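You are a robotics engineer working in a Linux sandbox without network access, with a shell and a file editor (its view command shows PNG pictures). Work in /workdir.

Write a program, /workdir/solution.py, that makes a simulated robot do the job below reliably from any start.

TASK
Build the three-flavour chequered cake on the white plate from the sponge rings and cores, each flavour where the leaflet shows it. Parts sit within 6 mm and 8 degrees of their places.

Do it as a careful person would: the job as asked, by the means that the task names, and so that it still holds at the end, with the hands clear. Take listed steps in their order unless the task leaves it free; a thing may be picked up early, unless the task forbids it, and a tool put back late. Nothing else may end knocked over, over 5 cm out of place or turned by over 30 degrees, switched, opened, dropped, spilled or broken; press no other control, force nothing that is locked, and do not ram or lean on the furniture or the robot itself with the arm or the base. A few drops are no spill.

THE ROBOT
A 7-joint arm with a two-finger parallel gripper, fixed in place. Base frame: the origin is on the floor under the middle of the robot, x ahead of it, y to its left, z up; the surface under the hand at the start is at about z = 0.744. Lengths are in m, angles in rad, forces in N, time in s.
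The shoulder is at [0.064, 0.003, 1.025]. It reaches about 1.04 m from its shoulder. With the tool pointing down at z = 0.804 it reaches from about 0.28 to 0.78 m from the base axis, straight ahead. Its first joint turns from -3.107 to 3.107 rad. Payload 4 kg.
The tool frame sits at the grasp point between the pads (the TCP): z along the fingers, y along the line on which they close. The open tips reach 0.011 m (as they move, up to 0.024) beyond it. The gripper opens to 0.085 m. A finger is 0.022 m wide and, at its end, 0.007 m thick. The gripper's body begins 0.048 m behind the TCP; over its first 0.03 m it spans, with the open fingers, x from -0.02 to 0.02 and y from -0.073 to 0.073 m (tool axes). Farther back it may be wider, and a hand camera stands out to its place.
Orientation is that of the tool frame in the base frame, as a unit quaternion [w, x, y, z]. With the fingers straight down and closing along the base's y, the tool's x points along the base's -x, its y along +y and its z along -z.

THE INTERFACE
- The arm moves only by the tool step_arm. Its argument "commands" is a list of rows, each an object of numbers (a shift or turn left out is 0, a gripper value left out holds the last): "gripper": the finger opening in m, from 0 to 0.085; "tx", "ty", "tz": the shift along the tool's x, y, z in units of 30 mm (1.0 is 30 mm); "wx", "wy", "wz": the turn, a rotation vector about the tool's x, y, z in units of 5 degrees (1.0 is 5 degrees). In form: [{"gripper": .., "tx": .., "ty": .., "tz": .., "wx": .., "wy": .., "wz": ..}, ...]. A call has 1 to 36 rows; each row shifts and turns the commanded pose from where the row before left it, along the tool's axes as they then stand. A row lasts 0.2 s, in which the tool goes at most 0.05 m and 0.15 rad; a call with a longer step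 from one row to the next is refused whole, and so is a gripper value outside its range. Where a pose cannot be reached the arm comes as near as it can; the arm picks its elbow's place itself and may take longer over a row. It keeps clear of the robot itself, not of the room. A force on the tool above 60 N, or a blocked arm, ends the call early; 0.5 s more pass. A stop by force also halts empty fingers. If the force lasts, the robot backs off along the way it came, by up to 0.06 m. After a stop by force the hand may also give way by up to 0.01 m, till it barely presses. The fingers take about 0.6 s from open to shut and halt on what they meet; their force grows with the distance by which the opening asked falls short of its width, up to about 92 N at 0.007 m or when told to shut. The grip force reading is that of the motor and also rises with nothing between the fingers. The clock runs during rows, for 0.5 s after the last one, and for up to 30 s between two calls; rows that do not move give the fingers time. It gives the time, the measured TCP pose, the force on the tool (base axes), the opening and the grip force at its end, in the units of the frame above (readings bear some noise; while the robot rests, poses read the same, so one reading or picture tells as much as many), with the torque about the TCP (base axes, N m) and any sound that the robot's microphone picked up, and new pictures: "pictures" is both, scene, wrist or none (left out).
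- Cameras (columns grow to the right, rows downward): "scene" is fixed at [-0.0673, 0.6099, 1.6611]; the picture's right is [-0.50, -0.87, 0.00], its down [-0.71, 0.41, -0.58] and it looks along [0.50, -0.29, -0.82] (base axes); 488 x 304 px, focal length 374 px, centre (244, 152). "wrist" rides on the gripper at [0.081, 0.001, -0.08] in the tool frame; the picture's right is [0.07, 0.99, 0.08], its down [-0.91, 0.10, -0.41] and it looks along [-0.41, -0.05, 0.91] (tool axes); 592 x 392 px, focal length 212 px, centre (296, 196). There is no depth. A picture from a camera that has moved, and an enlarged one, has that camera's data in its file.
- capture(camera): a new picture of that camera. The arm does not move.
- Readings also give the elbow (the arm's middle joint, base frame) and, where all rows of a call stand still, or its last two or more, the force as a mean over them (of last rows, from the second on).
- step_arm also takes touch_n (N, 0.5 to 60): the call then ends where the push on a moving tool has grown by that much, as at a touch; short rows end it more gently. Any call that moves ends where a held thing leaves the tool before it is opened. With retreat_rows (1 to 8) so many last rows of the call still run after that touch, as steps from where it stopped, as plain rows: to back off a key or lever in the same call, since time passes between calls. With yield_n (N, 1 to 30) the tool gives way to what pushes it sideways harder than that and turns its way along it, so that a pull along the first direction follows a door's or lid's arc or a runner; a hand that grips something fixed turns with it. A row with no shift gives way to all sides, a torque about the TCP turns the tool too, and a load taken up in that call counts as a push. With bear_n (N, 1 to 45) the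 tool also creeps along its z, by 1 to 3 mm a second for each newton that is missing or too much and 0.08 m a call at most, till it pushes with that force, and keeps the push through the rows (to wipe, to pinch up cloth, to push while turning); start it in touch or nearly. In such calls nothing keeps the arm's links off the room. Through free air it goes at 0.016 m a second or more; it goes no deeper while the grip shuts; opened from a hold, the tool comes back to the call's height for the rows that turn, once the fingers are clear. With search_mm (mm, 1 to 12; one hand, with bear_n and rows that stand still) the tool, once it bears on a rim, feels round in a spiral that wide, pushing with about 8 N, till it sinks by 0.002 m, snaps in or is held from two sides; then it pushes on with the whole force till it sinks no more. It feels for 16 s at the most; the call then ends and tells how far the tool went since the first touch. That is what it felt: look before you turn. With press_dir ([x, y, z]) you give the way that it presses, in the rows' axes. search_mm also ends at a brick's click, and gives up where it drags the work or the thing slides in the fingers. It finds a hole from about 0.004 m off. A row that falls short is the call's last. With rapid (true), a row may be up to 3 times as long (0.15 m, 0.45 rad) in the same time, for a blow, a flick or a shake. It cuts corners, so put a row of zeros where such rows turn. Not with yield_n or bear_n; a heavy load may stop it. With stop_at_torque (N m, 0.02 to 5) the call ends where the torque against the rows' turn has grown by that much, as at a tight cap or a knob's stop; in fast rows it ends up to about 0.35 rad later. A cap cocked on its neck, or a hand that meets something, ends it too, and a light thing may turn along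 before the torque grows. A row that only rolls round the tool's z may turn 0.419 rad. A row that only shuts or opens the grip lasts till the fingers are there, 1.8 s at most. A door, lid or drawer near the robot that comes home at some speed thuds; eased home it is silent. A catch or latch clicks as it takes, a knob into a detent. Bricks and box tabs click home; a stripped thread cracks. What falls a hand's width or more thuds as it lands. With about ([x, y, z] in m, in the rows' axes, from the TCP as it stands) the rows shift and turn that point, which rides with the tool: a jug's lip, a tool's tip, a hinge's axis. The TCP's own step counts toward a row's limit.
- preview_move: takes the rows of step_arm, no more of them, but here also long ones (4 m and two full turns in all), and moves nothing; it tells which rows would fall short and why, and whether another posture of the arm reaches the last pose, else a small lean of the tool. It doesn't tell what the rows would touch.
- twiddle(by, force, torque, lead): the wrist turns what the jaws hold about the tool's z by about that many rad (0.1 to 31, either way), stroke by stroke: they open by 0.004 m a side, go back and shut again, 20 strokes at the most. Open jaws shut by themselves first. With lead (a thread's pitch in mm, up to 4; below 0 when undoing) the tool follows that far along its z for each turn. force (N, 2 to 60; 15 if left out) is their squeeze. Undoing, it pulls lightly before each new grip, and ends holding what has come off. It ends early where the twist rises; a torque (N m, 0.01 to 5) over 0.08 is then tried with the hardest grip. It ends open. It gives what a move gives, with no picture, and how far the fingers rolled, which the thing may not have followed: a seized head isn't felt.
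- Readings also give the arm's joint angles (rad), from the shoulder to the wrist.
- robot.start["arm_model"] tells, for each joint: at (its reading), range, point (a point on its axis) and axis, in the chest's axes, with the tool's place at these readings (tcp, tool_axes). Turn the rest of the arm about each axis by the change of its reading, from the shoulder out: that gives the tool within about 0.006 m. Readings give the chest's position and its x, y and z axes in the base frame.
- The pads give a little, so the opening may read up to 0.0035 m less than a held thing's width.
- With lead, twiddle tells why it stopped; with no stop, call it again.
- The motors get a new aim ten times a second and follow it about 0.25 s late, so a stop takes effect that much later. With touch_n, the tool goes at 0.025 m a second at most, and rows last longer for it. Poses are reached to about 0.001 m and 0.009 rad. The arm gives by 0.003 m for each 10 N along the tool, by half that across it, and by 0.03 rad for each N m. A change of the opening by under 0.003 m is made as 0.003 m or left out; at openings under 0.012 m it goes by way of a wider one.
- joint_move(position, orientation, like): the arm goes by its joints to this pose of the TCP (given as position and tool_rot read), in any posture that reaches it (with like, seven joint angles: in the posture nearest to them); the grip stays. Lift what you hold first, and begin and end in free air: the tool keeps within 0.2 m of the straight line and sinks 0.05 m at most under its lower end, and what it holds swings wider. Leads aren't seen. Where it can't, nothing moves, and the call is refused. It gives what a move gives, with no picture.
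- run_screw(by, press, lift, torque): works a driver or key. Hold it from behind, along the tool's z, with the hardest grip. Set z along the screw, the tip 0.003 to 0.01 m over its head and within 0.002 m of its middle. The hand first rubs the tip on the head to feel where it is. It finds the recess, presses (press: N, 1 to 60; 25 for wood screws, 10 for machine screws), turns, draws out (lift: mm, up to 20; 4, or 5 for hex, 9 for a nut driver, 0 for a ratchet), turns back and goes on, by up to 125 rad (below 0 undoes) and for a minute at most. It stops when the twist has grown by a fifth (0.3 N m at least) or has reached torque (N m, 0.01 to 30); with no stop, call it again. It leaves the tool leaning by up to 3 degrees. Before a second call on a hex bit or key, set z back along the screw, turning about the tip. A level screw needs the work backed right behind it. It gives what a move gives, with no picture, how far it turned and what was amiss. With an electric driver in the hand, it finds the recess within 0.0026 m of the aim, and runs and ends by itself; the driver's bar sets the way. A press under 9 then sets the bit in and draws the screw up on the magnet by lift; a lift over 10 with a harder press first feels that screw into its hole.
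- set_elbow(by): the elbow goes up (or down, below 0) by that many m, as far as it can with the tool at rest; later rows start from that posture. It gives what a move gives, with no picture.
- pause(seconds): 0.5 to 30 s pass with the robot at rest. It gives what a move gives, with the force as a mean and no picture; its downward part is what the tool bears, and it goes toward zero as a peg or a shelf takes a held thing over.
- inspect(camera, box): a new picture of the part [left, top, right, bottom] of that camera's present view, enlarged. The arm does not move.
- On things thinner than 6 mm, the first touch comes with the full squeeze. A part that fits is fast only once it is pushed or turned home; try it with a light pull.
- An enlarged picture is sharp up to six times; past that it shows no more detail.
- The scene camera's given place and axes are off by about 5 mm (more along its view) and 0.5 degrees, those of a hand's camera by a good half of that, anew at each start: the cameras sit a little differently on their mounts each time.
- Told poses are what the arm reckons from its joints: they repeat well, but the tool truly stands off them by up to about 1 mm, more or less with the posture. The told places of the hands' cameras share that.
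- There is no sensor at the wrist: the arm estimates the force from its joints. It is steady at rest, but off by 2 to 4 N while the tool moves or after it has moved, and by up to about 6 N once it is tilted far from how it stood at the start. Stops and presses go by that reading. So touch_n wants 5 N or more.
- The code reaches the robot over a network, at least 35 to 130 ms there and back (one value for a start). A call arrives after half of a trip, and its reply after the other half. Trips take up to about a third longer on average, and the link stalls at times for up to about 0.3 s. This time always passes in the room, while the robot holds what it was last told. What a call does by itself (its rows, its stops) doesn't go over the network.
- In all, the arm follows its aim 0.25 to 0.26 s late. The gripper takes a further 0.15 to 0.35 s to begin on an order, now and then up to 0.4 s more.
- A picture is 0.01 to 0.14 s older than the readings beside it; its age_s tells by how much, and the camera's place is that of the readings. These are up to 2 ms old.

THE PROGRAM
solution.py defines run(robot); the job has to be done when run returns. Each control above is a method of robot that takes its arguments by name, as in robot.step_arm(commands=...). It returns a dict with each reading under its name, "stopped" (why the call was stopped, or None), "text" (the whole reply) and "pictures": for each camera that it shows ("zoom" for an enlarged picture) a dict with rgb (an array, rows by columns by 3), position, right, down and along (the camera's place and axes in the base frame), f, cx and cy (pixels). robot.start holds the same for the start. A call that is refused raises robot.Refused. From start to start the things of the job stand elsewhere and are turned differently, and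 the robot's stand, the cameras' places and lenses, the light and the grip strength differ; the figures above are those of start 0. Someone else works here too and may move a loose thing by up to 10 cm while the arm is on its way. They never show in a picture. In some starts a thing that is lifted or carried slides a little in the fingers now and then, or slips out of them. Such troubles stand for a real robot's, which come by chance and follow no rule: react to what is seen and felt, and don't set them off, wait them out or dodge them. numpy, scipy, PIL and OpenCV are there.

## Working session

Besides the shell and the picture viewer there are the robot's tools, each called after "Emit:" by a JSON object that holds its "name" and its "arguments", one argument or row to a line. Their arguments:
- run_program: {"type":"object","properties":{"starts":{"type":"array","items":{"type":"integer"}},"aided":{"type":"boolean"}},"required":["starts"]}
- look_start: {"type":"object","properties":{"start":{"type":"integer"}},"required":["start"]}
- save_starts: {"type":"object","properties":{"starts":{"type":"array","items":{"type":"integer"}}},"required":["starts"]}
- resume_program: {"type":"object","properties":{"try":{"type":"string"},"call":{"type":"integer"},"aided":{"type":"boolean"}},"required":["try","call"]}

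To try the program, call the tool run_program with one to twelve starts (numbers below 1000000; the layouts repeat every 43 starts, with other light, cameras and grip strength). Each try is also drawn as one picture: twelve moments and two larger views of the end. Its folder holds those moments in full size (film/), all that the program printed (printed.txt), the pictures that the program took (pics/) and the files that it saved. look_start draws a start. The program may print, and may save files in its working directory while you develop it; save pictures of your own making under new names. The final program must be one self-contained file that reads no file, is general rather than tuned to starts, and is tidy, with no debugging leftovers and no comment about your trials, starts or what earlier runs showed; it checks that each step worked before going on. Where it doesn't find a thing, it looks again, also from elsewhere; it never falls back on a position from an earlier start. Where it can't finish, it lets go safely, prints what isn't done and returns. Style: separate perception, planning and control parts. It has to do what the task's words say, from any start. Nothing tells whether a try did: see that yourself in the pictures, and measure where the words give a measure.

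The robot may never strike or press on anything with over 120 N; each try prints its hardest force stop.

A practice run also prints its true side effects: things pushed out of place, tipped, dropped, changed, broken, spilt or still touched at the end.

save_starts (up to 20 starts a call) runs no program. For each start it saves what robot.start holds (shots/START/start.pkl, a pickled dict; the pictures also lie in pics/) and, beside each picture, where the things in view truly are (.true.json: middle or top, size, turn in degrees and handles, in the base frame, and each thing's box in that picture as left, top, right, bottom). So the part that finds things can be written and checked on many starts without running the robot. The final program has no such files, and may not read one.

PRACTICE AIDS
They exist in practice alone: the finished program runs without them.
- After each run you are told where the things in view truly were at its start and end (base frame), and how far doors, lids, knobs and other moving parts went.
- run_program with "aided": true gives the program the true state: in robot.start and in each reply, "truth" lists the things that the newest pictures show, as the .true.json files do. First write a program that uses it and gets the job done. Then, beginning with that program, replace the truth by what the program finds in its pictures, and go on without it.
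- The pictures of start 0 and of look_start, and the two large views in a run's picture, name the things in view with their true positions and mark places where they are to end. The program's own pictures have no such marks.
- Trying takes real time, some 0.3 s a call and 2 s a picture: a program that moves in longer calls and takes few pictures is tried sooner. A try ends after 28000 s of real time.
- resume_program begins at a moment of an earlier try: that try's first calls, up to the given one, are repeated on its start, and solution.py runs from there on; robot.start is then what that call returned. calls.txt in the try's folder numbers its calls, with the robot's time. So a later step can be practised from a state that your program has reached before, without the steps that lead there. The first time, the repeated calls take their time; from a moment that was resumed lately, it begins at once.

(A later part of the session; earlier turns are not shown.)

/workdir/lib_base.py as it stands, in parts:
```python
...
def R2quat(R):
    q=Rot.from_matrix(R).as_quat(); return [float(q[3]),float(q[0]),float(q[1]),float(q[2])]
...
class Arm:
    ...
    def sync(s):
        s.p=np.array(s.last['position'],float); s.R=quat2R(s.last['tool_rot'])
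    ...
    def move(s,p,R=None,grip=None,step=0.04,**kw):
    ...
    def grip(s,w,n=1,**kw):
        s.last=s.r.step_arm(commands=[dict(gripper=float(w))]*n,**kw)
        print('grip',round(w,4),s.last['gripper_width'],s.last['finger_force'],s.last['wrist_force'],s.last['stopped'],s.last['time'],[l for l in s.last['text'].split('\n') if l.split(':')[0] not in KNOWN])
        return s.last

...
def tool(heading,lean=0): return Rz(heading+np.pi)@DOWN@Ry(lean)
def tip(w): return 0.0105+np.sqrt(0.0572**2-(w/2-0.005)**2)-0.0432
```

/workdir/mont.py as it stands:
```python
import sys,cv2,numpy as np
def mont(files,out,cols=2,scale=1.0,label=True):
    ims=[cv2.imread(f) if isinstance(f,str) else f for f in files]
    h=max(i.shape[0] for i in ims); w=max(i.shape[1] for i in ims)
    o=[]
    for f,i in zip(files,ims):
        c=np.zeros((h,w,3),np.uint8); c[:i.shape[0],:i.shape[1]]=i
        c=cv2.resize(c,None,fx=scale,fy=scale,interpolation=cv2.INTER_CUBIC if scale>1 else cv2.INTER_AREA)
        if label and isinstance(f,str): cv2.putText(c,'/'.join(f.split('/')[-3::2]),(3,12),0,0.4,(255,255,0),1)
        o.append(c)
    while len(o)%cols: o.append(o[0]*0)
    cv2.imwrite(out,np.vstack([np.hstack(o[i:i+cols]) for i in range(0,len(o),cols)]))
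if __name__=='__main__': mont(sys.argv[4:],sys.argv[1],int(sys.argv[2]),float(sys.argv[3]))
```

```bash
cd /workdir; d=$(ls -d runs/* | tail -1); echo $d; cut -c1-330 $d/printed.txt; python3 mont.py v/a.png 3 0.85 $d/pics/*wrist.png
```

```text
runs/004_start0
time: 5.8
position: [0.4499, 0.0993, 1.0899]
tool_rot: [0.0, 0.383, 0.924, 0.0]
wrist_force: [1.1, -0.7, 0.9]
wrist_torque: [0.11, 0.12, -0.01]
gripper_width: 0.0852
finger_force: 0.1
joint angles: [0.23, 0.216, -0.021, 1.47, 0.005, 1.456, 2.105]
elbow: [0.1489, 0.015, 1.436]
chest position: [-0.0002, -0.0002, 1.0248]
chest axes: [[1.0, 0.0, 0.0], [0.0, 1.0, 0.0], [0.0, 0.0, 1.0]]
--- cocoa sponge core 0.001
move [0.413  0.338  0.8561] err [ 0.2  1.2 -0.6] rot [0.   0.   0.07] None [1.0, -0.1, 0.8] 0.0592 0.1 [0.656, 0.639, -0.166, 1.628, 0.127, 0.887, 1.696] []
move [0.413  0.338  0.7961] err [-0.4 -0.4 -0.1] rot [-0.08  0.14  0.18] None [1.1, 0.3, 1.5] 0.0592 0.1 [0.66, 0.733, -0.157, 1.686, 0.154, 0.735, 1.677] []
grip 0.047 0.0472 0.1 [0.9, 0.3, 1.5] None 10.3 ['mean force: [1.03, 0.27, 1.41]']
grip 0.042 0.0424 0.0 [1.3, 0.0, 2.0] None 11.8 ['mean force: [1.19, -0.01, 1.74]']
move [0.413  0.338  0.8361] err [ 0.1 -0.1 -0.5] rot [-0.22  0.06 -0.29] None [-0.6, 0.2, 0.2] 0.0424 0.1 [0.667, 0.665, -0.145, 1.655, 0.119, 0.829, 1.714] []
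[{'name': 'cocoa sponge core', 'centre': [0.413, 0.338, 0.812], 'size': [0.043, 0.042, 0.024], 'yaw': 136.0, 'tilt': 0, 'foot_top_z': [0.8, 0.824]}]
[{'name': 'cocoa sponge core', 'centre': [0.413, 0.338, 0.811], 'size': [0.043, 0.042, 0.024], 'yaw': 136.0, 'tilt': 0, 'foot_top_z': [0.799, 0.823]}]
move [0.413  0.338  0.7966] err [ 0.3 -0.5  0. ] rot [ 0.34 -0.46 -0.29] None [1.0, 0.2, 0.2] 0.0424 1.1 [0.682, 0.733, -0.133, 1.679, 0.145, 0.742, 1.689] []
grip 0.055 0.0553 0.0 [0.9, -0.2, 0.0] None 19.3 ['mean force: [1.0, -0.11, 0.21]']
move [0.413  0.338  0.8561] err [ 0.  -0.1 -1. ] rot [-0.19  0.17 -0.43] None [1.1, 0.8, -0.1] 0.0553 0.1 [0.651, 0.635, -0.168, 1.637, 0.127, 0.876, 1.709] []
--- cherry sponge core 0.003
move [0.338  0.286  0.8561] err [0.  0.5 0.4] rot [ 0.08 -0.14  0.03] None [0.9, -0.4, 0.3] 0.0592 0.0 [0.656, 0.48, -0.194, 1.937, 0.134, 0.738, 1.656] []
move [0.338  0.286  0.7961] err [0.2 0.6 0.1] rot [0.25 0.05 0.03] None [0.2, -0.4, -0.5] 0.0592 0.1 [0.695, 0.602, -0.145, 1.991, 0.155, 0.56, 1.639] []
grip 0.047 0.0472 0.1 [0.1, -0.5, -0.6] None 25.5 ['mean force: [0.12, -0.5, -0.59]']
grip 0.04 0.0404 1.4 [0.0, -0.5, 0.3] None 27.0 ['mean force: [0.08, -0.48, -0.1]']
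move [0.338  0.286  0.8361] err [-0.3 -0.2  0.2] rot [-0.22  0.06  0.03] None [0.9, 0.8, 0.0] 0.0404 1.0 [0.667, 0.515, -0.176, 1.969, 0.14, 0.667, 1.656] []
[{'name': 'cherry sponge core', 'centre': [0.338, 0.286, 0.813], 'size': [0.043, 0.042, 0.024], 'yaw': -62.0, 'tilt': 0, 'foot_top_z': [0.801, 0.825]}]
[{'name': 'cherry sponge core', 'centre': [0.338, 0.286, 0.813], 'size': [0.043, 0.042, 0.024], 'yaw': -62.0, 'tilt': 0, 'foot_top_z': [0.801, 0.825]}]
move [0.338  0.286  0.7966] err [-0.2  0.2  0. ] rot [-0.11  0.03  0.03] None [1.7, -0.2, 1.7] 0.0404 0.9 [0.684, 0.6, -0.157, 1.997, 0.168, 0.555, 1.628] []
grip 0.055 0.0553 0.0 [1.2, -0.3, 1.5] None 34.5 ['mean force: [1.29, -0.27, 1.52]']
move [0.338  0.286  0.8561] err [0.6 0.2 0.3] rot [-0.22  0.06  0.03] None [0.6, 0.5, 0.4] 0.0553 0.0 [0.668, 0.476, -0.175, 1.941, 0.117, 0.73, 1.676] []
--- lemon sponge core 0.006
move [ 0.683  -0.001   0.8561] err [-1.4  0.6  1.1] rot [ 0.44 -0.18  0.1 ] None [0.8, -0.6, 0.4] 0.0592 0.2 [0.009, 0.908, 0.019, 1.045, -0.01, 1.196, 1.89] []
move [ 0.683  -0.001   0.7961] err [ 0.4 -1.8 -0.6] rot [-0.04 -0.25 -0.06] None [0.0, -0.5, 0.2] 0.0592 0.1 [0.009, 0.977, 0.031, 1.108, -0.026, 1.054, 1.906] []
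grip 0.047 0.0472 0.5 [0.3, 0.1, 0.1] None 42.4 ['mean force: [0.14, -0.17, 0.05]']
grip 0.037 0.0376 0.0 [0.0, 0.0, 0.4] stopped in row 3: the held thing left the tool; the commanded pose is now the measured one 44.4 ['mean force: [0.11, 0.09, 1.13]', 'stopped in row 3: the held thing left the tool; the commanded pose is now the measured one']
move [ 0.683  -0.001   0.8361] err [-0.1 -0.4  0.8] rot [ 0.07  0.09 -0.06] None [1.7, -0.9, -0.5] 0.0376 0.2 [0.005, 0.929, 0.023, 1.068, -0.023, 1.147, 1.901] []
[{'name': 'lemon sponge core', 'centre': [0.683, -0.001, 0.773], 'size': [0.043, 0.042, 0.024], 'yaw': 122.0, 'tilt': 0, 'foot_top_z': [0.761, 0.785]}]
[{'name': 'lemon sponge core', 'centre': [0.683, -0.001, 0.773], 'size': [0.043, 0.042, 0.024], 'yaw': 122.0, 'tilt': 0, 'foot_top_z': [0.761, 0.785]}]
move [ 0.683  -0.001   0.7966] err [ 0.2  0.2 -0.5] rot [ 0.07  0.09 -0.06] None [1.3, 0.1, 0.7] 0.0376 0.1 [0.003, 0.981, 0.017, 1.1, -0.017, 1.063, 1.899] []
grip 0.055 0.0556 0.1 [1.3, 0.2, 0.8] None 52.4 ['mean force: [1.29, 0.14, 0.8]']
move [ 0.683  -0.001   0.8561] err [0.3 0.1 0.5] rot [-0.03  0.16 -0.06] None [0.0, -0.6, 0.5] 0.0556 0.0 [0.0, 0.909, 0.009, 1.044, -0.01, 1.19, 1.894] []
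--- large lemon sponge ring 0.001
move [0.6235 0.1306 0.8512] err [ 0.1  0.7 -0.6] rot [-0.14 -0.45  0.28] None [0.2, -0.4, 0.5] 0.0376 0.1 [0.223, 0.808, -0.014, 1.279, 0.021, 1.051, 1.817] []
move [0.6235 0.1306 0.7912] err [ 0.7 -0.3 -0.8] rot [ 0.27  0.24 -0.24] None [1.0, -0.6, -0.3] 0.0376 0.1 [0.209, 0.897, -0.028, 1.314, 0.024, 0.935, 1.826] []
grip 0.0255 0.0256 0.2 [0.8, -0.4, -0.1] None 57.2 ['mean force: [0.9, -0.42, -0.24]']
grip 0.0205 0.0212 4.5 [1.3, -0.8, 1.2] None 58.8 ['mean force: [1.05, -0.72, 0.65]']
move [0.6235 0.1306 0.8312] err [ -0.4   0.2 -15.8] rot [-0.04  0.16  0.37] stopped in row 3: the held thing left the tool; the commanded pose is now the measured one [-0.1, 0.6, -1.8] 0.0212 5.1 [0.208, 0.857, -0.033, 1.307, 0.024, 0.977, 1.815] ['stopped in row 3: the held thing left the tool; the commanded pose is now the mea
[{'name': 'large lemon sponge ring', 'centre': [0.574, 0.105, 0.794], 'size': [0.134, 0.134, 0.024], 'yaw': 72.0, 'tilt': 3, 'foot_top_z': [0.778, 0.811]}]
[{'name': 'large lemon sponge ring', 'centre': [0.575, 0.105, 0.791], 'size': [0.134, 0.134, 0.024], 'yaw': 72.0, 'tilt': 6, 'foot_top_z': [0.77, 0.812]}]
move [0.6235 0.1306 0.7917] err [0.7 0.2 1.9] rot [0.02 0.26 0.37] None [-0.8, -0.4, 3.2] 0.0208 3.9 [0.206, 0.89, -0.035, 1.318, 0.03, 0.935, 1.813] []
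grip 0.0335 0.0341 0.0 [0.0, 0.1, 0.4] None 65.8 ['mean force: [0.03, -0.07, 1.23]']
move [0.6235 0.1306 0.8512] err [-0.6  0.2  0.2] rot [-0.1   0.06  0.12] None [0.9, -0.5, 1.0] 0.0341 0.3 [0.201, 0.81, -0.047, 1.276, 0.037, 1.058, 1.813] []
--- large cocoa sponge ring 0.003
move [0.5401 0.5107 0.8512] err [-0.7 -0.5 -0.7] rot [ 0.22 -0.06 -0.39] None [1.4, -0.9, 1.0] 0.038 0.0 [0.785, 1.178, -0.147, 0.483, 0.138, 1.487, 1.772] []
move [0.5401 0.5107 0.7912] err [0.2 1.1 1.1] rot [0.03 0.11 0.33] None [1.0, -0.4, 1.2] 0.038 0.1 [0.78, 1.225, -0.147, 0.567, 0.141, 1.354, 1.756] []
grip 0.0255 0.026 0.5 [0.9, -0.3, -0.5] None 72.0 ['mean force: [0.95, -0.32, -0.4]']
grip 0.0185 0.0189 9.3 [0.9, -0.1, -0.1] None 73.7 ['mean force: [0.97, -0.24, -0.3]']
move [0.5401 0.5107 0.8312] err [ 0.1  0.5 -0.3] rot [-0.08  0.14  0.19] None [1.1, 0.4, -1.5] 0.0189 8.4 [0.78, 1.189, -0.152, 0.524, 0.14, 1.433, 1.761] []
[{'name': 'large cocoa sponge ring', 'centre': [0.513, 0.464, 0.812], 'size': [0.134, 0.134, 0.024], 'yaw': -127.0, 'tilt': 1, 'foot_top_z': [0.799, 0.825]}]
[{'name': 'large cocoa sponge ring', 'centre': [0.513, 0.463, 0.812], 'size': [0.134, 0.134, 0.024], 'yaw': -127.0, 'tilt': 1, 'foot_top_z': [0.799, 0.825]}]
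move [0.5401 0.5107 0.7917] err [ 0.1 -0.4  0.4] rot [0.03 0.11 0.19] None [0.2, -0.4, 0.0] 0.0189 8.6 [0.777, 1.222, -0.152, 0.578, 0.145, 1.347, 1.756] []
grip 0.0335 0.0335 0.3 [0.4, -0.6, 1.2] None 81.4 ['mean force: [0.31, -0.54, 0.9]']
move [0.5401 0.5107 0.8512] err [-0.6  0.5  0.4] rot [ 0.13 -0.39  0.19] None [1.0, -0.3, -0.3] 0.0335 0.1 [0.789, 1.18, -0.152, 0.48, 0.148, 1.489, 1.758] []
--- small lemon sponge ring 0.002
move [0.3599 0.53   0.8582] err [-0.5 -0.   0.1] rot [-0.15 -0.21 -0.08] None [0.3, 0.3, 0.1] 0.0376 0.1 [0.969, 0.881, -0.19, 1.119, 0.164, 1.152, 1.688] []
move [0.3599 0.53   0.7982] err [ 0.3  0.3 -0.7] rot [ 0.    0.   -0.08] None [0.3, 0.4, 0.1] 0.0376 0.2 [0.965, 0.958, -0.188, 1.169, 0.18, 1.03, 1.677] []
grip 0.025 0.0256 0.1 [0.5, 0.5, 0.3] None 86.4 ['mean force: [0.49, 0.5, 0.27]']
grip 0.019 0.0289 0.0 [0.5, 0.6, 0.3] stopped in row 3: the held thing left the tool; the commanded pose is now the measured one 88.7 ['mean force: [0.46, 0.54, 0.39]', 'stopped in row 3: the held thing left the tool; the commanded pose is now the measured one']
move [0.3599 0.53   0.8382] err [-0.4  0.4 -0.4] rot [-0.23  0.03  0.04] None [0.5, -0.5, -1.0] 0.0189 2.6 [0.96, 0.904, -0.202, 1.141, 0.176, 1.108, 1.679] []
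[{'name': 'small lemon sponge ring', 'centre': [0.351, 0.502, 0.805], 'size': [0.088, 0.086, 0.024], 'yaw': -166.0, 'tilt': 10, 'foot_top_z': [0.782, 0.828]}]
[{'name': 'small lemon sponge ring', 'centre': [0.356, 0.517, 0.773], 'size': [0.088, 0.086, 0.024], 'yaw': -166.0, 'tilt': 0, 'foot_top_z': [0.761, 0.785]}]
move [0.3599 0.53   0.7987] err [0.2 0.5 4.4] rot [-0.34  0.05  0.04] None [0.3, -0.5, 8.1] 0.0189 0.0 [0.958, 0.948, -0.201, 1.173, 0.188, 1.031, 1.672] []
grip 0.033 0.0328 0.1 [0.7, -0.4, 6.4] None 96.5 ['mean force: [0.41, -0.48, 6.1]']
move [0.3599 0.53   0.8582] err [-0.6 -1.1 -3.6] rot [0.13 0.1  0.04] None [1.2, 0.1, 0.1] 0.0328 0.0 [0.953, 0.888, -0.216, 1.122, 0.182, 1.15, 1.677] []
--- small cherry sponge ring 0.006
move [ 0.5446 -0.0354  0.8582] err [2.3 0.1 1.9] rot [-0.07 -0.09 -0.04] None [0.3, 0.4, 0.3] 0.0368 0.1 [-0.051, 0.618, 0.038, 1.637, -0.028, 0.887, 1.902] []
move [ 0.5446 -0.0354  0.7982] err [-0.7  0.4 -0.6] rot [ 0.27 -0.21 -0.13] None [0.4, 0.0, -0.5] 0.0368 0.1 [-0.042, 0.717, 0.049, 1.696, -0.042, 0.73, 1.913] []
grip 0.025 0.0244 0.1 [0.5, 0.0, -0.6] None 103.7 ['mean force: [0.47, -0.03, -0.56]']
grip 0.015 0.0164 13.7 [0.6, -0.1, -0.4] None 105.4 ['mean force: [0.49, -0.07, -0.41]']
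move [ 0.5446 -0.0354  0.8382] err [0.2 0.3 0.6] rot [ 0.02 -0.16 -0.04] None [0.1, -0.6, -0.3] 0.0164 12.8 [-0.044, 0.648, 0.045, 1.665, -0.031, 0.831, 1.904] []
[{'name': 'small cherry sponge ring', 'centre': [0.514, -0.042, 0.814], 'size': [0.088, 0.086, 0.024], 'yaw': 99.0, 'tilt': 0, 'foot_top_z': [0.801, 0.826]}]
[{'name': 'small cherry sponge ring', 'centre': [0.514, -0.042, 0.813], 'size': [0.088, 0.086, 0.024], 'yaw': 99.0, 'tilt': 0, 'foot_top_z': [0.801, 0.825]}]
move [ 0.5446 -0.0354  0.7987] err [-0.8 -0.3 -0.5] rot [-0.18  0.14 -0.13] None [1.0, -0.4, 0.1] 0.0164 12.2 [-0.059, 0.714, 0.03, 1.703, -0.037, 0.723, 1.913] []
grip 0.033 0.0328 0.0 [0.9, -0.1, 0.8] None 113.1 ['mean force: [0.91, -0.27, 0.57]']
move [ 0.5446 -0.0354  0.8582] err [ 0.2 -0.1  1.1] rot [0.07 0.09 0.45] None [1.0, -0.4, -0.6] 0.0328 0.0 [-0.038, 0.616, 0.059, 1.641, -0.045, 0.888, 1.909] []
```

View /workdir/v/a.png

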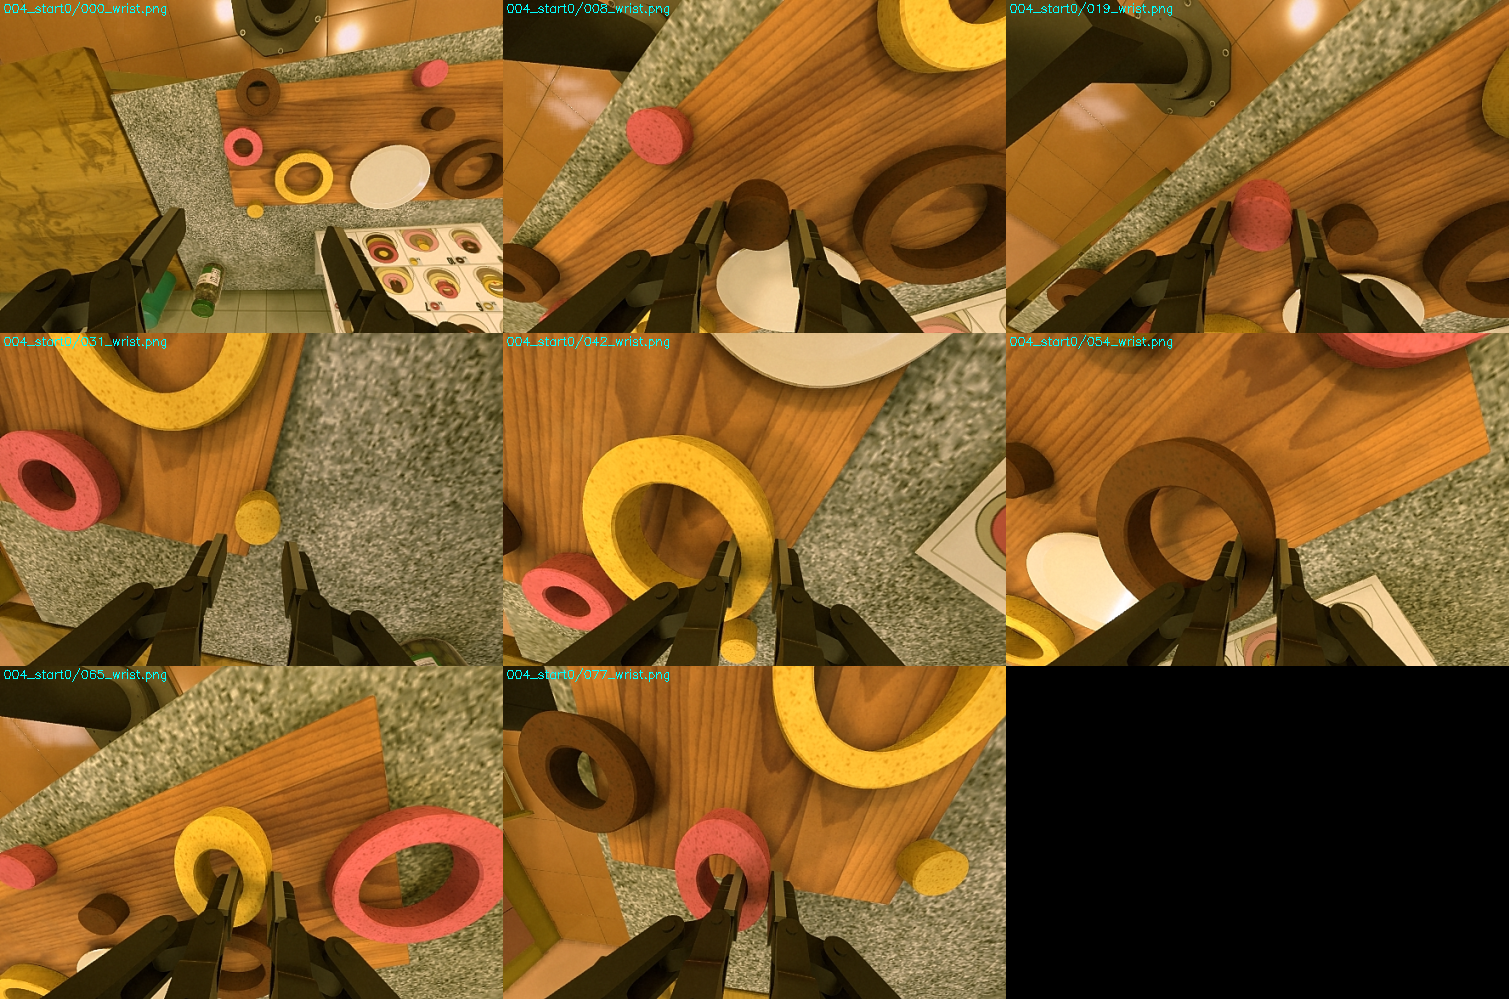

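```bash
cd /workdir; cat > ov.py <<'E'
import json,cv2,numpy as np
from mont import mont
def load(f):
    d=json.load(open(f.replace('.png','.json'))); d={k:(np.array(v) if isinstance(v,list) else v) for k,v in d.items()}
    d['rgb']=cv2.imread(f)[:,:,::-1].copy(); return d
def proj(d,P):
    Q=(P-d['position'])@np.array([d['right'],d['down'],d['along']]).T
    return Q[...,:2]/Q[...,2:]*d['f']+[d['cx']-.5,d['cy']-.5]
def rect(d,c,half=0.08,res=0.0003):
    g=np.arange(-half,half,res); X,Y=np.meshgrid(g,-g)
    uv=proj(d,np.dstack([X+c[0],Y+c[1],X*0+c[2]])).astype('f4')
    return cv2.remap(d['rgb'][:,:,::-1].copy(),uv,None,cv2.INTER_CUBIC)
if __name__=='__main__':
    o=[]
    for n,c,rs in [('008',[.413,.338,.824],[.0215]),('019',[.338,.286,.825],[.0215]),('031',[.683,-.001,.785],[.0215]),('054',[.513,.464,.824],[.067,.0455]),('065',[.351,.502,.817],[.044,.023]),('077',[.514,-.042,.826],[.044,.023])]:
        d=load(f'runs/004_start0/pics/{n}_wrist.png'); im=rect(d,c)
        for r in rs: cv2.circle(im,(267,267),int(r/0.0003),(255,0,0),1)
        o.append(im)
    mont(o,'v/a.png',3,0.9)
E
python3 ov.py
```

```text
(no output)
```

View /workdir/v/a.png

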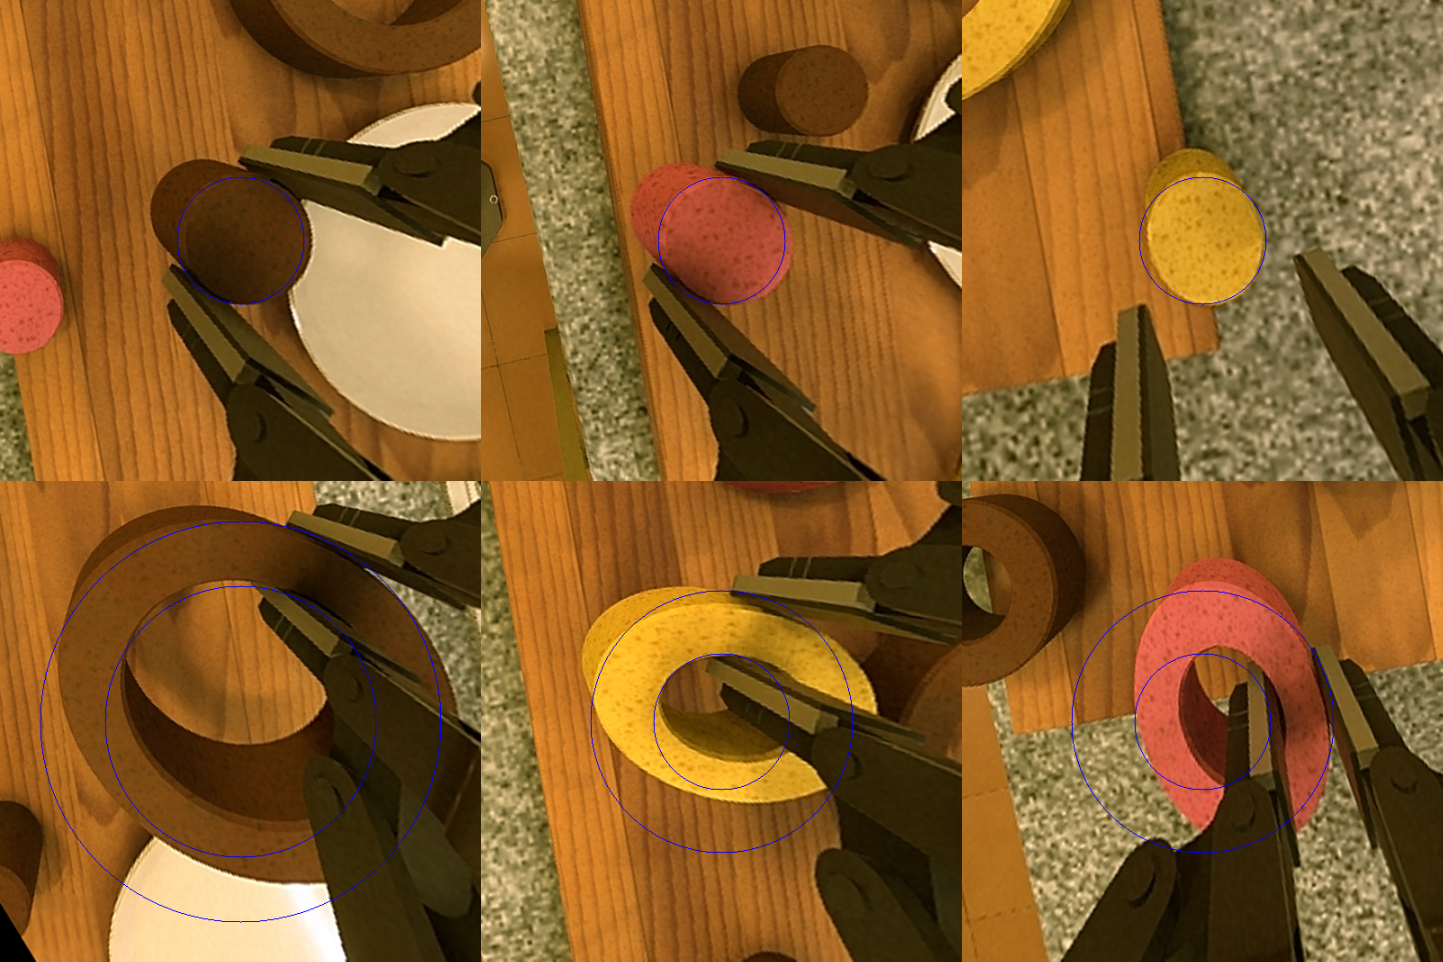

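View /workdir/runs/004_start0/film.png

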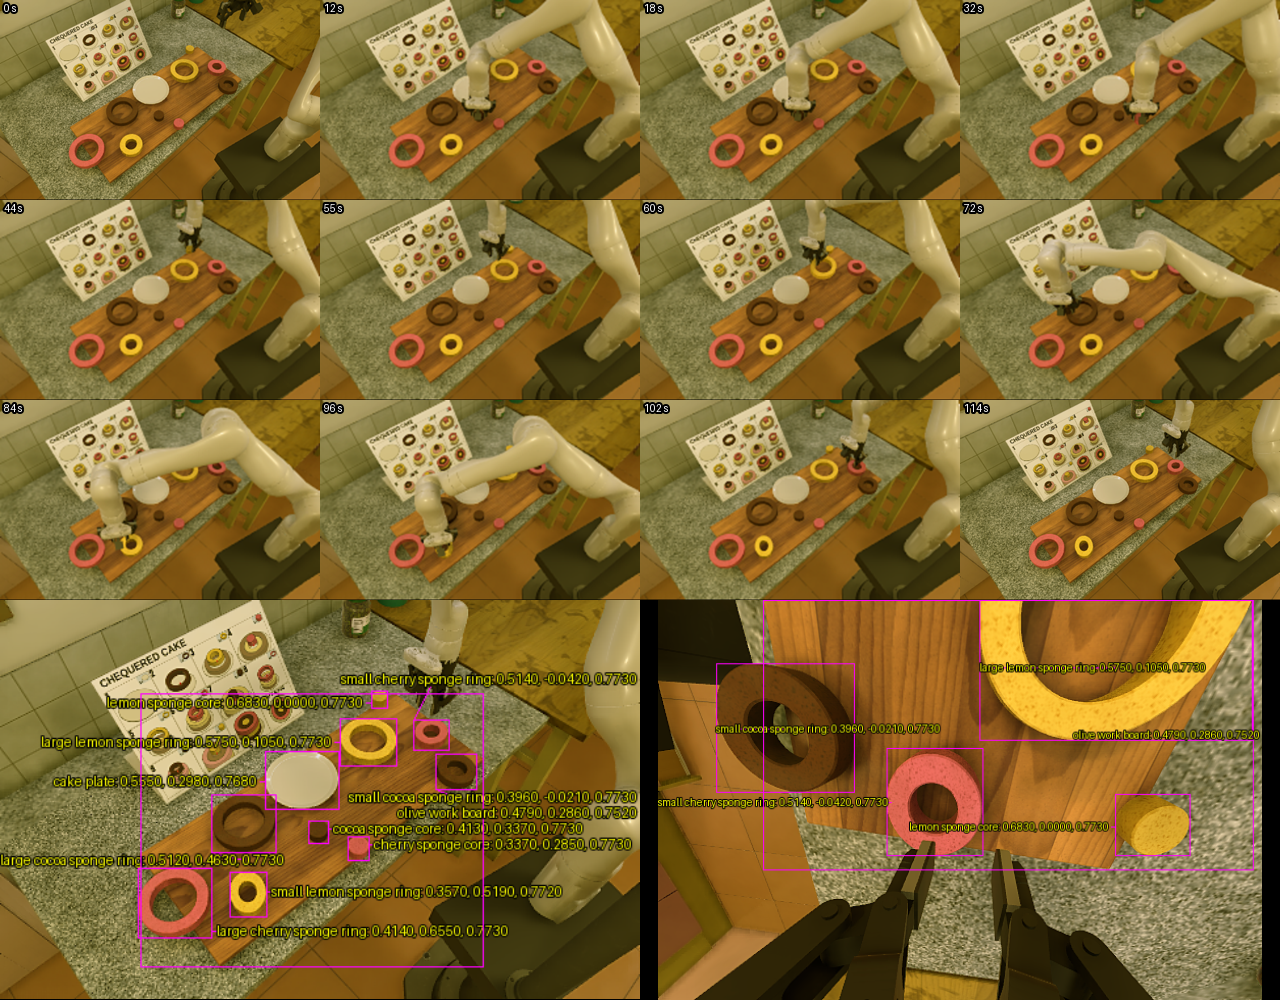

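```bash
cd /workdir; cat lib_base.py > solution.py; cat >> solution.py <<'E'
def run(robot):
    a=Arm(robot)
    T={t['name']:t for t in robot.start['truth']}
    R=tool(np.pi*0.75)
    a.last=robot.joint_move(position=[0.45,0.1,1.09],orientation=R2quat(R),like=[0.2,0.3,0,1.4,0,1.45,2.1]); a.sync()
    for name,mid,wall,ws in [('cocoa sponge core',0,0.043,[.043,.042,.041]),('cherry sponge core',0,0.043,[.0415,.040,.039]),('lemon sponge core',0,0.043,[.042,.041,.040,.039,.038,.037]),
        ('large lemon sponge ring',0.05625,0.0215,[.023,.022,.021,.020,.019,.018,.017]),('small lemon sponge ring',0.0325,0.021,[.024,.023,.022,.021,.020,.019,.018]),('small cherry sponge ring',0.0325,0.021,[.022,.021]),]:
        print('---',name)
        c=np.array(T[name]['centre']); top=T[name]['foot_top_z'][1]
        R=tool(np.arctan2(c[1],c[0])+np.pi*0.6)
        g=c+R[:,1]*mid; g[2]=top+tip(wall)-(0.018 if 'large' in name else 0.011)
        a.move(g+[0,0,0.03],R,grip=0.07)
        robot.inspect(camera='wrist',box=[130,130,400,310] if mid else [240,180,375,270])
        a.grip(wall+0.016)
        a.move(g,R,step=0.02)
        for w in ws:
            a.grip(w+0.0045)
            a.grip(w)
            a.grip(w,pictures='wrist')
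            a.grip(wall+0.012,pictures='wrist')
        a.move(g+[0,0,0.06],R)
E
```

```text
(no output)
```

Emit:
{"name": "run_program", "arguments": {
  "starts": [0],
  "aided": true
}}

```text
start 0: the program ran to its end; ended at 164 s after 143 calls; force stops 0; side effects: cake lemon outer broken; cake lemon inner broken; picture: runs/005_start0/film.png
truly, at the start (base frame, m): cake plate middle [0.555, 0.298, 0.768], turned -67.0 degrees; large cocoa sponge ring middle [0.512, 0.462, 0.773], turned -126.0 degrees; small lemon sponge ring middle [0.35, 0.498, 0.773], turned -166.0 degrees; cherry sponge core middle [0.338, 0.286, 0.773], turned -62.0 degrees; large lemon sponge ring middle [0.574, 0.104, 0.773], turned 72.0 degrees; small cherry sponge ring middle [0.512, -0.043, 0.773], turned 98.0 degrees; cocoa sponge core middle [0.413, 0.338, 0.773], turned 136.0 degrees; large cherry sponge ring middle [0.414, 0.655, 0.773], turned 39.0 degrees; small cocoa sponge ring middle [0.396, -0.021, 0.773], turned -170.0 degrees; lemon sponge core middle [0.683, -0.001, 0.773], turned 122.0 degrees; olive work board middle [0.479, 0.286, 0.752], turned -80.0 degrees
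truly, at the end (base frame, m): cake plate middle [0.555, 0.298, 0.768], turned -67.0 degrees; large cocoa sponge ring middle [0.512, 0.462, 0.773], turned -126.0 degrees; small lemon sponge ring middle [0.35, 0.499, 0.773], turned -166.0 degrees; cherry sponge core middle [0.338, 0.286, 0.773], turned -62.0 degrees; large lemon sponge ring middle [0.575, 0.105, 0.773], turned 71.0 degrees; small cherry sponge ring middle [0.513, -0.042, 0.773], turned 99.0 degrees; cocoa sponge core middle [0.413, 0.338, 0.773], turned 136.0 degrees; large cherry sponge ring middle [0.414, 0.655, 0.773], turned 39.0 degrees; small cocoa sponge ring middle [0.396, -0.021, 0.773], turned -170.0 degrees; lemon sponge core middle [0.683, 0.0, 0.773], turned 123.0 degrees; olive work board middle [0.479, 0.286, 0.752], turned -80.0 degrees
ip 0.0235 0.0241 0.0 [0.4, -0.2, 0.9] None 138.3 ['mean force: [0.44, -0.14, 0.88]']
grip 0.019 0.0196 5.4 [0.4, -0.2, 1.0] None 139.4 ['mean force: [0.43, -0.17, 0.92]']
grip 0.019 0.0192 2.8 [0.3, -0.3, 1.0] None 140.2 ['mean force: [0.39, -0.21, 1.02]']
grip 0.033 0.0331 0.0 [0.5, -0.2, 0.9] None 141.4 ['mean force: [0.42, -0.17, 0.91]']
grip 0.0225 0.022 0.1 [0.5, -0.1, 1.0] None 142.6 ['mean force: [0.41, -0.15, 0.89]']
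grip 0.018 0.0189 6.2 [0.4, -0.2, 1.1] None 144.0 ['mean force: [0.41, -0.18, 0.96]']
grip 0.018 0.0244 2.1 [0.4, -0.2, 0.9] stopped in row 1: the held thing left the tool; the commanded pose is now the measured one 145.6 ['mean force: [0.45, -0.15, 0.92]', 'stopped in row 1: the held thing left the tool; the commanded pose is now the measured one']
grip 0.033 0.0328 0.1 [0.4, -0.1, 0.8] None 146.7 ['mean force: [0.42, -0.18, 0.9]']
move [0.3596 0.5291 0.8582] err [ 0.  -0.7 -0.4] rot [0.   0.   0.04] None [0.4, 0.0, 0.4] 0.0328 0.1 [0.939, 0.885, -0.246, 1.122, 0.206, 1.157, 1.663] []
--- small cherry sponge ring
move [ 0.5436 -0.0356  0.8282] err [ 0.1 -0.  -0.2] rot [0.   0.   0.21] None [0.1, -0.1, 0.7] 0.0699 0.1 [-0.08, 0.663, -0.005, 1.677, 0.003, 0.799, 1.871] []
grip 0.037 0.0372 0.1 [0.3, 0.2, 0.6] None 153.0 ['mean force: [0.33, 0.09, 0.71]']
move [ 0.5436 -0.0356  0.7982] err [-0.5  0.2 -0.8] rot [0.   0.   0.13] None [0.0, -0.6, 0.5] 0.0368 0.0 [-0.082, 0.716, -0.009, 1.702, 0.01, 0.724, 1.866] []
grip 0.0265 0.0272 0.0 [0.2, -0.7, 0.3] None 155.0 ['mean force: [0.16, -0.65, 0.41]']
grip 0.022 0.0224 4.5 [0.1, -1.2, 0.1] None 155.9 ['mean force: [0.09, -0.96, 0.35]']
grip 0.022 0.0224 2.1 [0.3, -1.2, 0.1] None 156.7 ['mean force: [0.19, -1.22, 0.13]']
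grip 0.033 0.0331 0.6 [0.0, -1.2, 0.0] None 157.7 ['mean force: [0.1, -1.22, 0.02]']
grip 0.0255 0.0252 0.1 [-0.1, -1.2, 0.0] None 158.9 ['mean force: [0.04, -1.23, -0.03]']
grip 0.021 0.0308 0.0 [-0.1, -1.7, -0.1] stopped in row 1: the held thing left the tool; the commanded pose is now the measured one 161.0 ['mean force: [-0.04, -1.45, 0.01]', 'stopped in row 1: the held thing left the tool; the commanded pose is now the measured one']
grip 0.021 0.0212 4.3 [0.0, -1.8, 0.0] None 161.8 ['mean force: [-0.13, -1.74, -0.08]']
grip 0.033 0.0331 0.0 [-0.1, -1.9, -0.1] None 162.9 ['mean force: [-0.13, -1.83, -0.14]']
move [ 0.5436 -0.0356  0.8582] err [-0.  -0.1  0.4] rot [-0.09  0.07 -0.2 ] None [0.6, -1.1, -0.5] 0.0328 0.0 [-0.091, 0.614, -0.023, 1.649, 0.017, 0.876, 1.868] []
```

```bash
cd /workdir; d=$(ls -d runs/* | tail -1); echo $d; grep -v ^move $d/printed.txt | sed "s/\['mean.*//" | cut -c1-130 ; python3 mont.py v/a.png 3 0.85 $d/pics/*zoom.png; ls $d/pics/*png | xargs -n1 basename | tr '\n' ' '
```

```text
runs/005_start0
--- cocoa sponge core
grip 0.059 0.0592 0.1 [0.9, -0.2, 0.4] None 9.3 
grip 0.0475 0.0472 0.0 [-0.9, 0.4, 0.0] None 11.5 
grip 0.043 0.0432 0.0 [-0.9, 0.3, 0.0] None 12.6 
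grip 0.043 0.0432 0.0 [-0.8, 0.3, 0.0] None 13.4 
grip 0.055 0.0553 0.0 [-0.9, 0.4, 0.0] None 14.6 
grip 0.0465 0.046 0.2 [-0.9, 0.2, 0.0] None 15.8 
grip 0.042 0.0424 0.3 [-0.9, 0.4, 0.3] None 16.9 
grip 0.042 0.0424 1.0 [-1.0, 0.4, 0.2] None 17.7 
grip 0.055 0.0553 0.1 [-1.0, 0.2, 0.0] None 18.8 
grip 0.0455 0.0452 0.1 [-1.0, 0.4, 0.0] None 20.0 
grip 0.041 0.0412 0.1 [-0.6, 0.4, 0.3] stopped in row 1: the held thing left the tool; the commanded pose is now the measured one 
grip 0.041 0.0412 1.1 [-0.7, 0.4, 0.3] None 22.5 
grip 0.055 0.0553 0.2 [-0.7, 0.4, 0.3] None 23.7 
--- cherry sponge core
grip 0.059 0.0592 0.1 [0.5, 0.1, -0.4] None 27.1 
grip 0.046 0.046 0.0 [0.5, -0.1, 1.2] None 29.4 
grip 0.0415 0.0412 0.8 [0.4, -0.3, 1.7] None 30.4 
grip 0.0415 0.0416 0.8 [0.4, -0.3, 1.8] None 31.1 
grip 0.055 0.0553 0.0 [0.5, -0.2, 1.2] None 32.3 
grip 0.0445 0.0445 0.2 [0.5, 0.0, 1.2] None 33.5 
grip 0.04 0.0404 1.5 [0.4, -0.3, 2.1] None 34.9 
grip 0.04 0.0404 1.6 [0.4, -0.1, 2.1] None 35.6 
grip 0.055 0.0553 0.0 [0.5, -0.1, 1.2] None 36.8 
grip 0.0435 0.0436 0.0 [0.5, -0.2, 1.3] None 38.0 
grip 0.039 0.0387 2.3 [0.3, -0.3, 2.0] None 39.1 
grip 0.039 0.0387 2.7 [0.5, -0.3, 2.2] None 39.9 
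grip 0.055 0.0556 0.1 [0.5, -0.1, 1.4] None 41.2 
--- lemon sponge core
grip 0.059 0.0592 0.0 [0.7, -0.4, -0.5] None 46.4 
grip 0.0465 0.0464 0.0 [1.0, 0.3, 0.2] None 48.5 
grip 0.042 0.0428 0.8 [1.0, 0.2, 0.2] None 49.6 
grip 0.042 0.0428 0.4 [1.0, 0.2, 0.2] None 50.4 
grip 0.055 0.0556 0.1 [1.0, 0.2, 0.1] None 51.6 
grip 0.0455 0.0456 0.2 [0.9, 0.3, 0.3] None 52.8 
grip 0.041 0.0408 0.9 [1.0, 0.2, 0.4] None 53.9 
grip 0.041 0.0408 1.0 [1.0, 0.3, 0.5] None 54.7 
grip 0.055 0.0549 0.2 [1.0, 0.2, 0.1] None 55.9 
grip 0.0445 0.0449 0.2 [0.8, 0.3, 0.2] None 57.0 
grip 0.04 0.04 1.8 [0.8, 0.4, 0.8] None 58.2 
grip 0.04 0.04 1.5 [1.0, 0.3, 0.9] None 59.0 
grip 0.055 0.0553 0.1 [0.7, 0.3, 0.1] None 60.1 
grip 0.0435 0.0439 0.0 [0.8, 0.3, 0.2] None 61.3 
grip 0.039 0.0396 2.5 [1.0, 0.2, 1.1] None 62.3 
grip 0.039 0.0396 1.1 [1.2, 0.3, 1.3] None 63.0 
grip 0.055 0.0553 0.1 [0.5, 0.0, 0.5] None 64.2 
grip 0.0425 0.0424 0.9 [0.4, -0.1, 0.8] None 65.3 
grip 0.038 0.0372 3.5 [0.7, -0.1, 1.9] None 66.5 
grip 0.038 0.0372 4.8 [1.0, -0.1, 2.1] None 67.3 
grip 0.055 0.0549 0.0 [0.2, -0.2, 0.9] None 68.5 
grip 0.0415 0.042 1.1 [0.3, -0.3, 1.1] None 69.6 
grip 0.037 0.0468 0.4 [0.5, -0.2, 1.2] stopped in row 1: the held thing left the tool; the commanded pose is now the measured one 
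grip 0.037 0.0376 4.2 [1.0, 0.1, 2.8] None 71.7 
grip 0.055 0.0553 0.1 [0.5, -0.3, 1.6] None 72.8 
--- large lemon sponge ring
grip 0.0375 0.0376 0.0 [1.0, 0.8, 0.1] None 76.4 
grip 0.0275 0.0276 0.1 [0.7, 0.4, 0.4] None 78.5 
grip 0.023 0.0237 0.1 [0.7, 0.2, 0.3] None 79.5 
grip 0.023 0.0237 0.1 [0.8, 0.2, 0.4] None 80.3 
grip 0.0335 0.0331 0.0 [0.8, 0.4, 0.4] None 81.4 
grip 0.0265 0.0264 0.2 [0.8, 0.3, 0.4] None 82.6 
grip 0.022 0.022 0.3 [0.8, 0.2, 0.3] stopped in row 1: the held thing left the tool; the commanded pose is now the measured one 84
grip 0.022 0.0224 0.1 [0.7, 0.2, 0.2] None 85.5 
grip 0.0335 0.0331 0.2 [0.8, 0.3, 0.3] None 86.6 
grip 0.0255 0.0252 0.0 [0.7, 0.2, 0.3] None 87.8 
grip 0.021 0.0212 0.6 [0.8, 0.2, 0.2] None 89.0 
grip 0.021 0.0212 0.9 [0.9, 0.1, 0.2] None 89.7 
grip 0.0335 0.0331 0.0 [0.7, 0.2, 0.3] None 90.9 
grip 0.0245 0.0244 0.1 [0.6, 0.2, 0.3] None 92.1 
grip 0.02 0.0208 3.5 [0.8, 0.2, 0.3] None 93.2 
grip 0.02 0.0204 1.8 [0.8, 0.3, 0.4] None 94.0 
grip 0.0335 0.0331 0.0 [0.9, 0.2, 0.4] None 95.2 
grip 0.0235 0.0231 0.1 [0.8, 0.2, 0.3] None 96.5 
grip 0.019 0.0289 0.1 [0.8, 0.1, 0.3] stopped in row 1: the held thing left the tool; the commanded pose is now the measured one 9
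grip 0.019 0.0196 6.4 [0.8, 0.3, 0.3] None 99.1 
grip 0.0335 0.0335 0.1 [0.8, 0.1, 0.3] None 100.7 
grip 0.0225 0.0227 0.3 [0.9, 0.2, 0.2] None 101.8 
grip 0.018 0.0192 13.9 [0.9, 0.0, 0.8] None 102.8 
grip 0.018 0.0185 5.8 [1.1, -0.2, 0.5] None 103.6 
grip 0.0335 0.0331 0.1 [0.8, 0.2, 0.3] None 104.7 
grip 0.0215 0.0212 0.2 [0.9, 0.2, 0.3] None 105.7 
grip 0.017 0.0192 19.6 [0.8, 0.4, 0.3] stopped in row 1: the held thing left the tool; the commanded pose is now the measured one 
grip 0.017 0.0179 7.0 [0.9, 0.3, 0.6] None 108.6 
grip 0.0335 0.0335 0.1 [0.8, 0.4, 0.4] None 109.8 
--- small lemon sponge ring
grip 0.037 0.0368 0.0 [0.9, -0.4, -0.1] None 115.2 
grip 0.0285 0.0289 0.1 [0.3, 0.0, 0.5] None 117.1 
grip 0.024 0.0241 1.7 [0.3, -0.2, 0.4] None 118.2 
grip 0.024 0.0241 0.6 [0.3, -0.2, 0.5] None 119.0 
grip 0.033 0.0328 0.1 [0.3, -0.3, 0.8] None 120.2 
grip 0.0275 0.0279 0.1 [0.5, -0.2, 0.9] None 121.2 
grip 0.023 0.0231 2.7 [0.4, -0.2, 1.0] None 122.3 
grip 0.023 0.0231 0.9 [0.5, -0.2, 1.1] None 123.1 
grip 0.033 0.0331 0.0 [0.4, -0.2, 0.9] None 124.2 
grip 0.0265 0.026 0.0 [0.4, -0.2, 0.8] None 125.4 
grip 0.022 0.0227 6.3 [0.4, -0.2, 1.0] None 126.4 
grip 0.022 0.0224 1.8 [0.4, -0.2, 1.1] None 127.1 
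grip 0.033 0.0331 0.1 [0.4, -0.3, 0.9] None 128.3 
grip 0.0255 0.0252 0.2 [0.5, -0.1, 0.8] None 129.5 
grip 0.021 0.0216 28.8 [0.5, -0.3, 1.2] None 130.4 
grip 0.021 0.0212 2.8 [0.4, -0.3, 0.9] stopped in row 1: the held thing left the tool; the commanded pose is now the measured one 
grip 0.033 0.0331 0.0 [0.6, -0.1, 0.8] None 132.4 
grip 0.0245 0.0244 1.2 [0.4, -0.3, 1.0] None 133.4 
grip 0.02 0.0296 0.1 [0.4, 0.0, 0.9] stopped in row 1: the held thing left the tool; the commanded pose is now the measured one 13
grip 0.02 0.02 2.2 [0.4, -0.1, 0.9] None 136.1 
grip 0.033 0.0328 0.1 [0.4, -0.1, 0.9] None 137.3 
grip 0.0235 0.0241 0.0 [0.4, -0.2, 0.9] None 138.3 
grip 0.019 0.0196 5.4 [0.4, -0.2, 1.0] None 139.4 
grip 0.019 0.0192 2.8 [0.3, -0.3, 1.0] None 140.2 
grip 0.033 0.0331 0.0 [0.5, -0.2, 0.9] None 141.4 
grip 0.0225 0.022 0.1 [0.5, -0.1, 1.0] None 142.6 
grip 0.018 0.0189 6.2 [0.4, -0.2, 1.1] None 144.0 
grip 0.018 0.0244 2.1 [0.4, -0.2, 0.9] stopped in row 1: the held thing left the tool; the commanded pose is now the measured one 
grip 0.033 0.0328 0.1 [0.4, -0.1, 0.8] None 146.7 
--- small cherry sponge ring
grip 0.037 0.0372 0.1 [0.3, 0.2, 0.6] None 153.0 
grip 0.0265 0.0272 0.0 [0.2, -0.7, 0.3] None 155.0 
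grip 0.022 0.0224 4.5 [0.1, -1.2, 0.1] None 155.9 
grip 0.022 0.0224 2.1 [0.3, -1.2, 0.1] None 156.7 
grip 0.033 0.0331 0.6 [0.0, -1.2, 0.0] None 157.7 
grip 0.0255 0.0252 0.1 [-0.1, -1.2, 0.0] None 158.9 
grip 0.021 0.0308 0.0 [-0.1, -1.7, -0.1] stopped in row 1: the held thing left the tool; the commanded pose is now the measured on
grip 0.021 0.0212 4.3 [0.0, -1.8, 0.0] None 161.8 
grip 0.033 0.0331 0.0 [-0.1, -1.9, -0.1] None 162.9 
000_scene.png 000_wrist.png 004_zoom.png 010_wrist.png 011_wrist.png 015_wrist.png 016_wrist.png 019_wrist.png 021_wrist.png 024_zoom.png 030_wrist.png 031_wrist.png 035_wrist.png 036_wrist.png 040_wrist.png 041_wrist.png 045_zoom.png 050_wrist.png 052_wrist.png 055_wrist.png 056_wrist.png 060_wrist.png 061_wrist.png 065_wrist.png 066_wrist.png 070_wrist.png 071_wrist.png 074_wrist.png 076_wrist.png 079_zoom.png 085_wrist.png 086_wrist.png 090_wrist.png 091_wrist.png 095_wrist.png 096_wrist.png 100_wrist.png 101_wrist.png 105_wrist.png 106_wrist.png 109_wrist.png 111_wrist.png 114_wrist.png 115_wrist.png 119_zoom.png 125_wrist.png 126_wrist.png 130_wrist.png 131_wrist.png 134_wrist.png 135_wrist.png 139_wrist.png 140_wrist.png 143_wrist.png 144_wrist.png 148_wrist.png 149_wrist.png 152_wrist.png 154_wrist.png 157_zoom.png 163_wrist.png 164_wrist.png 167_wrist.png 168_wrist.png 
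```

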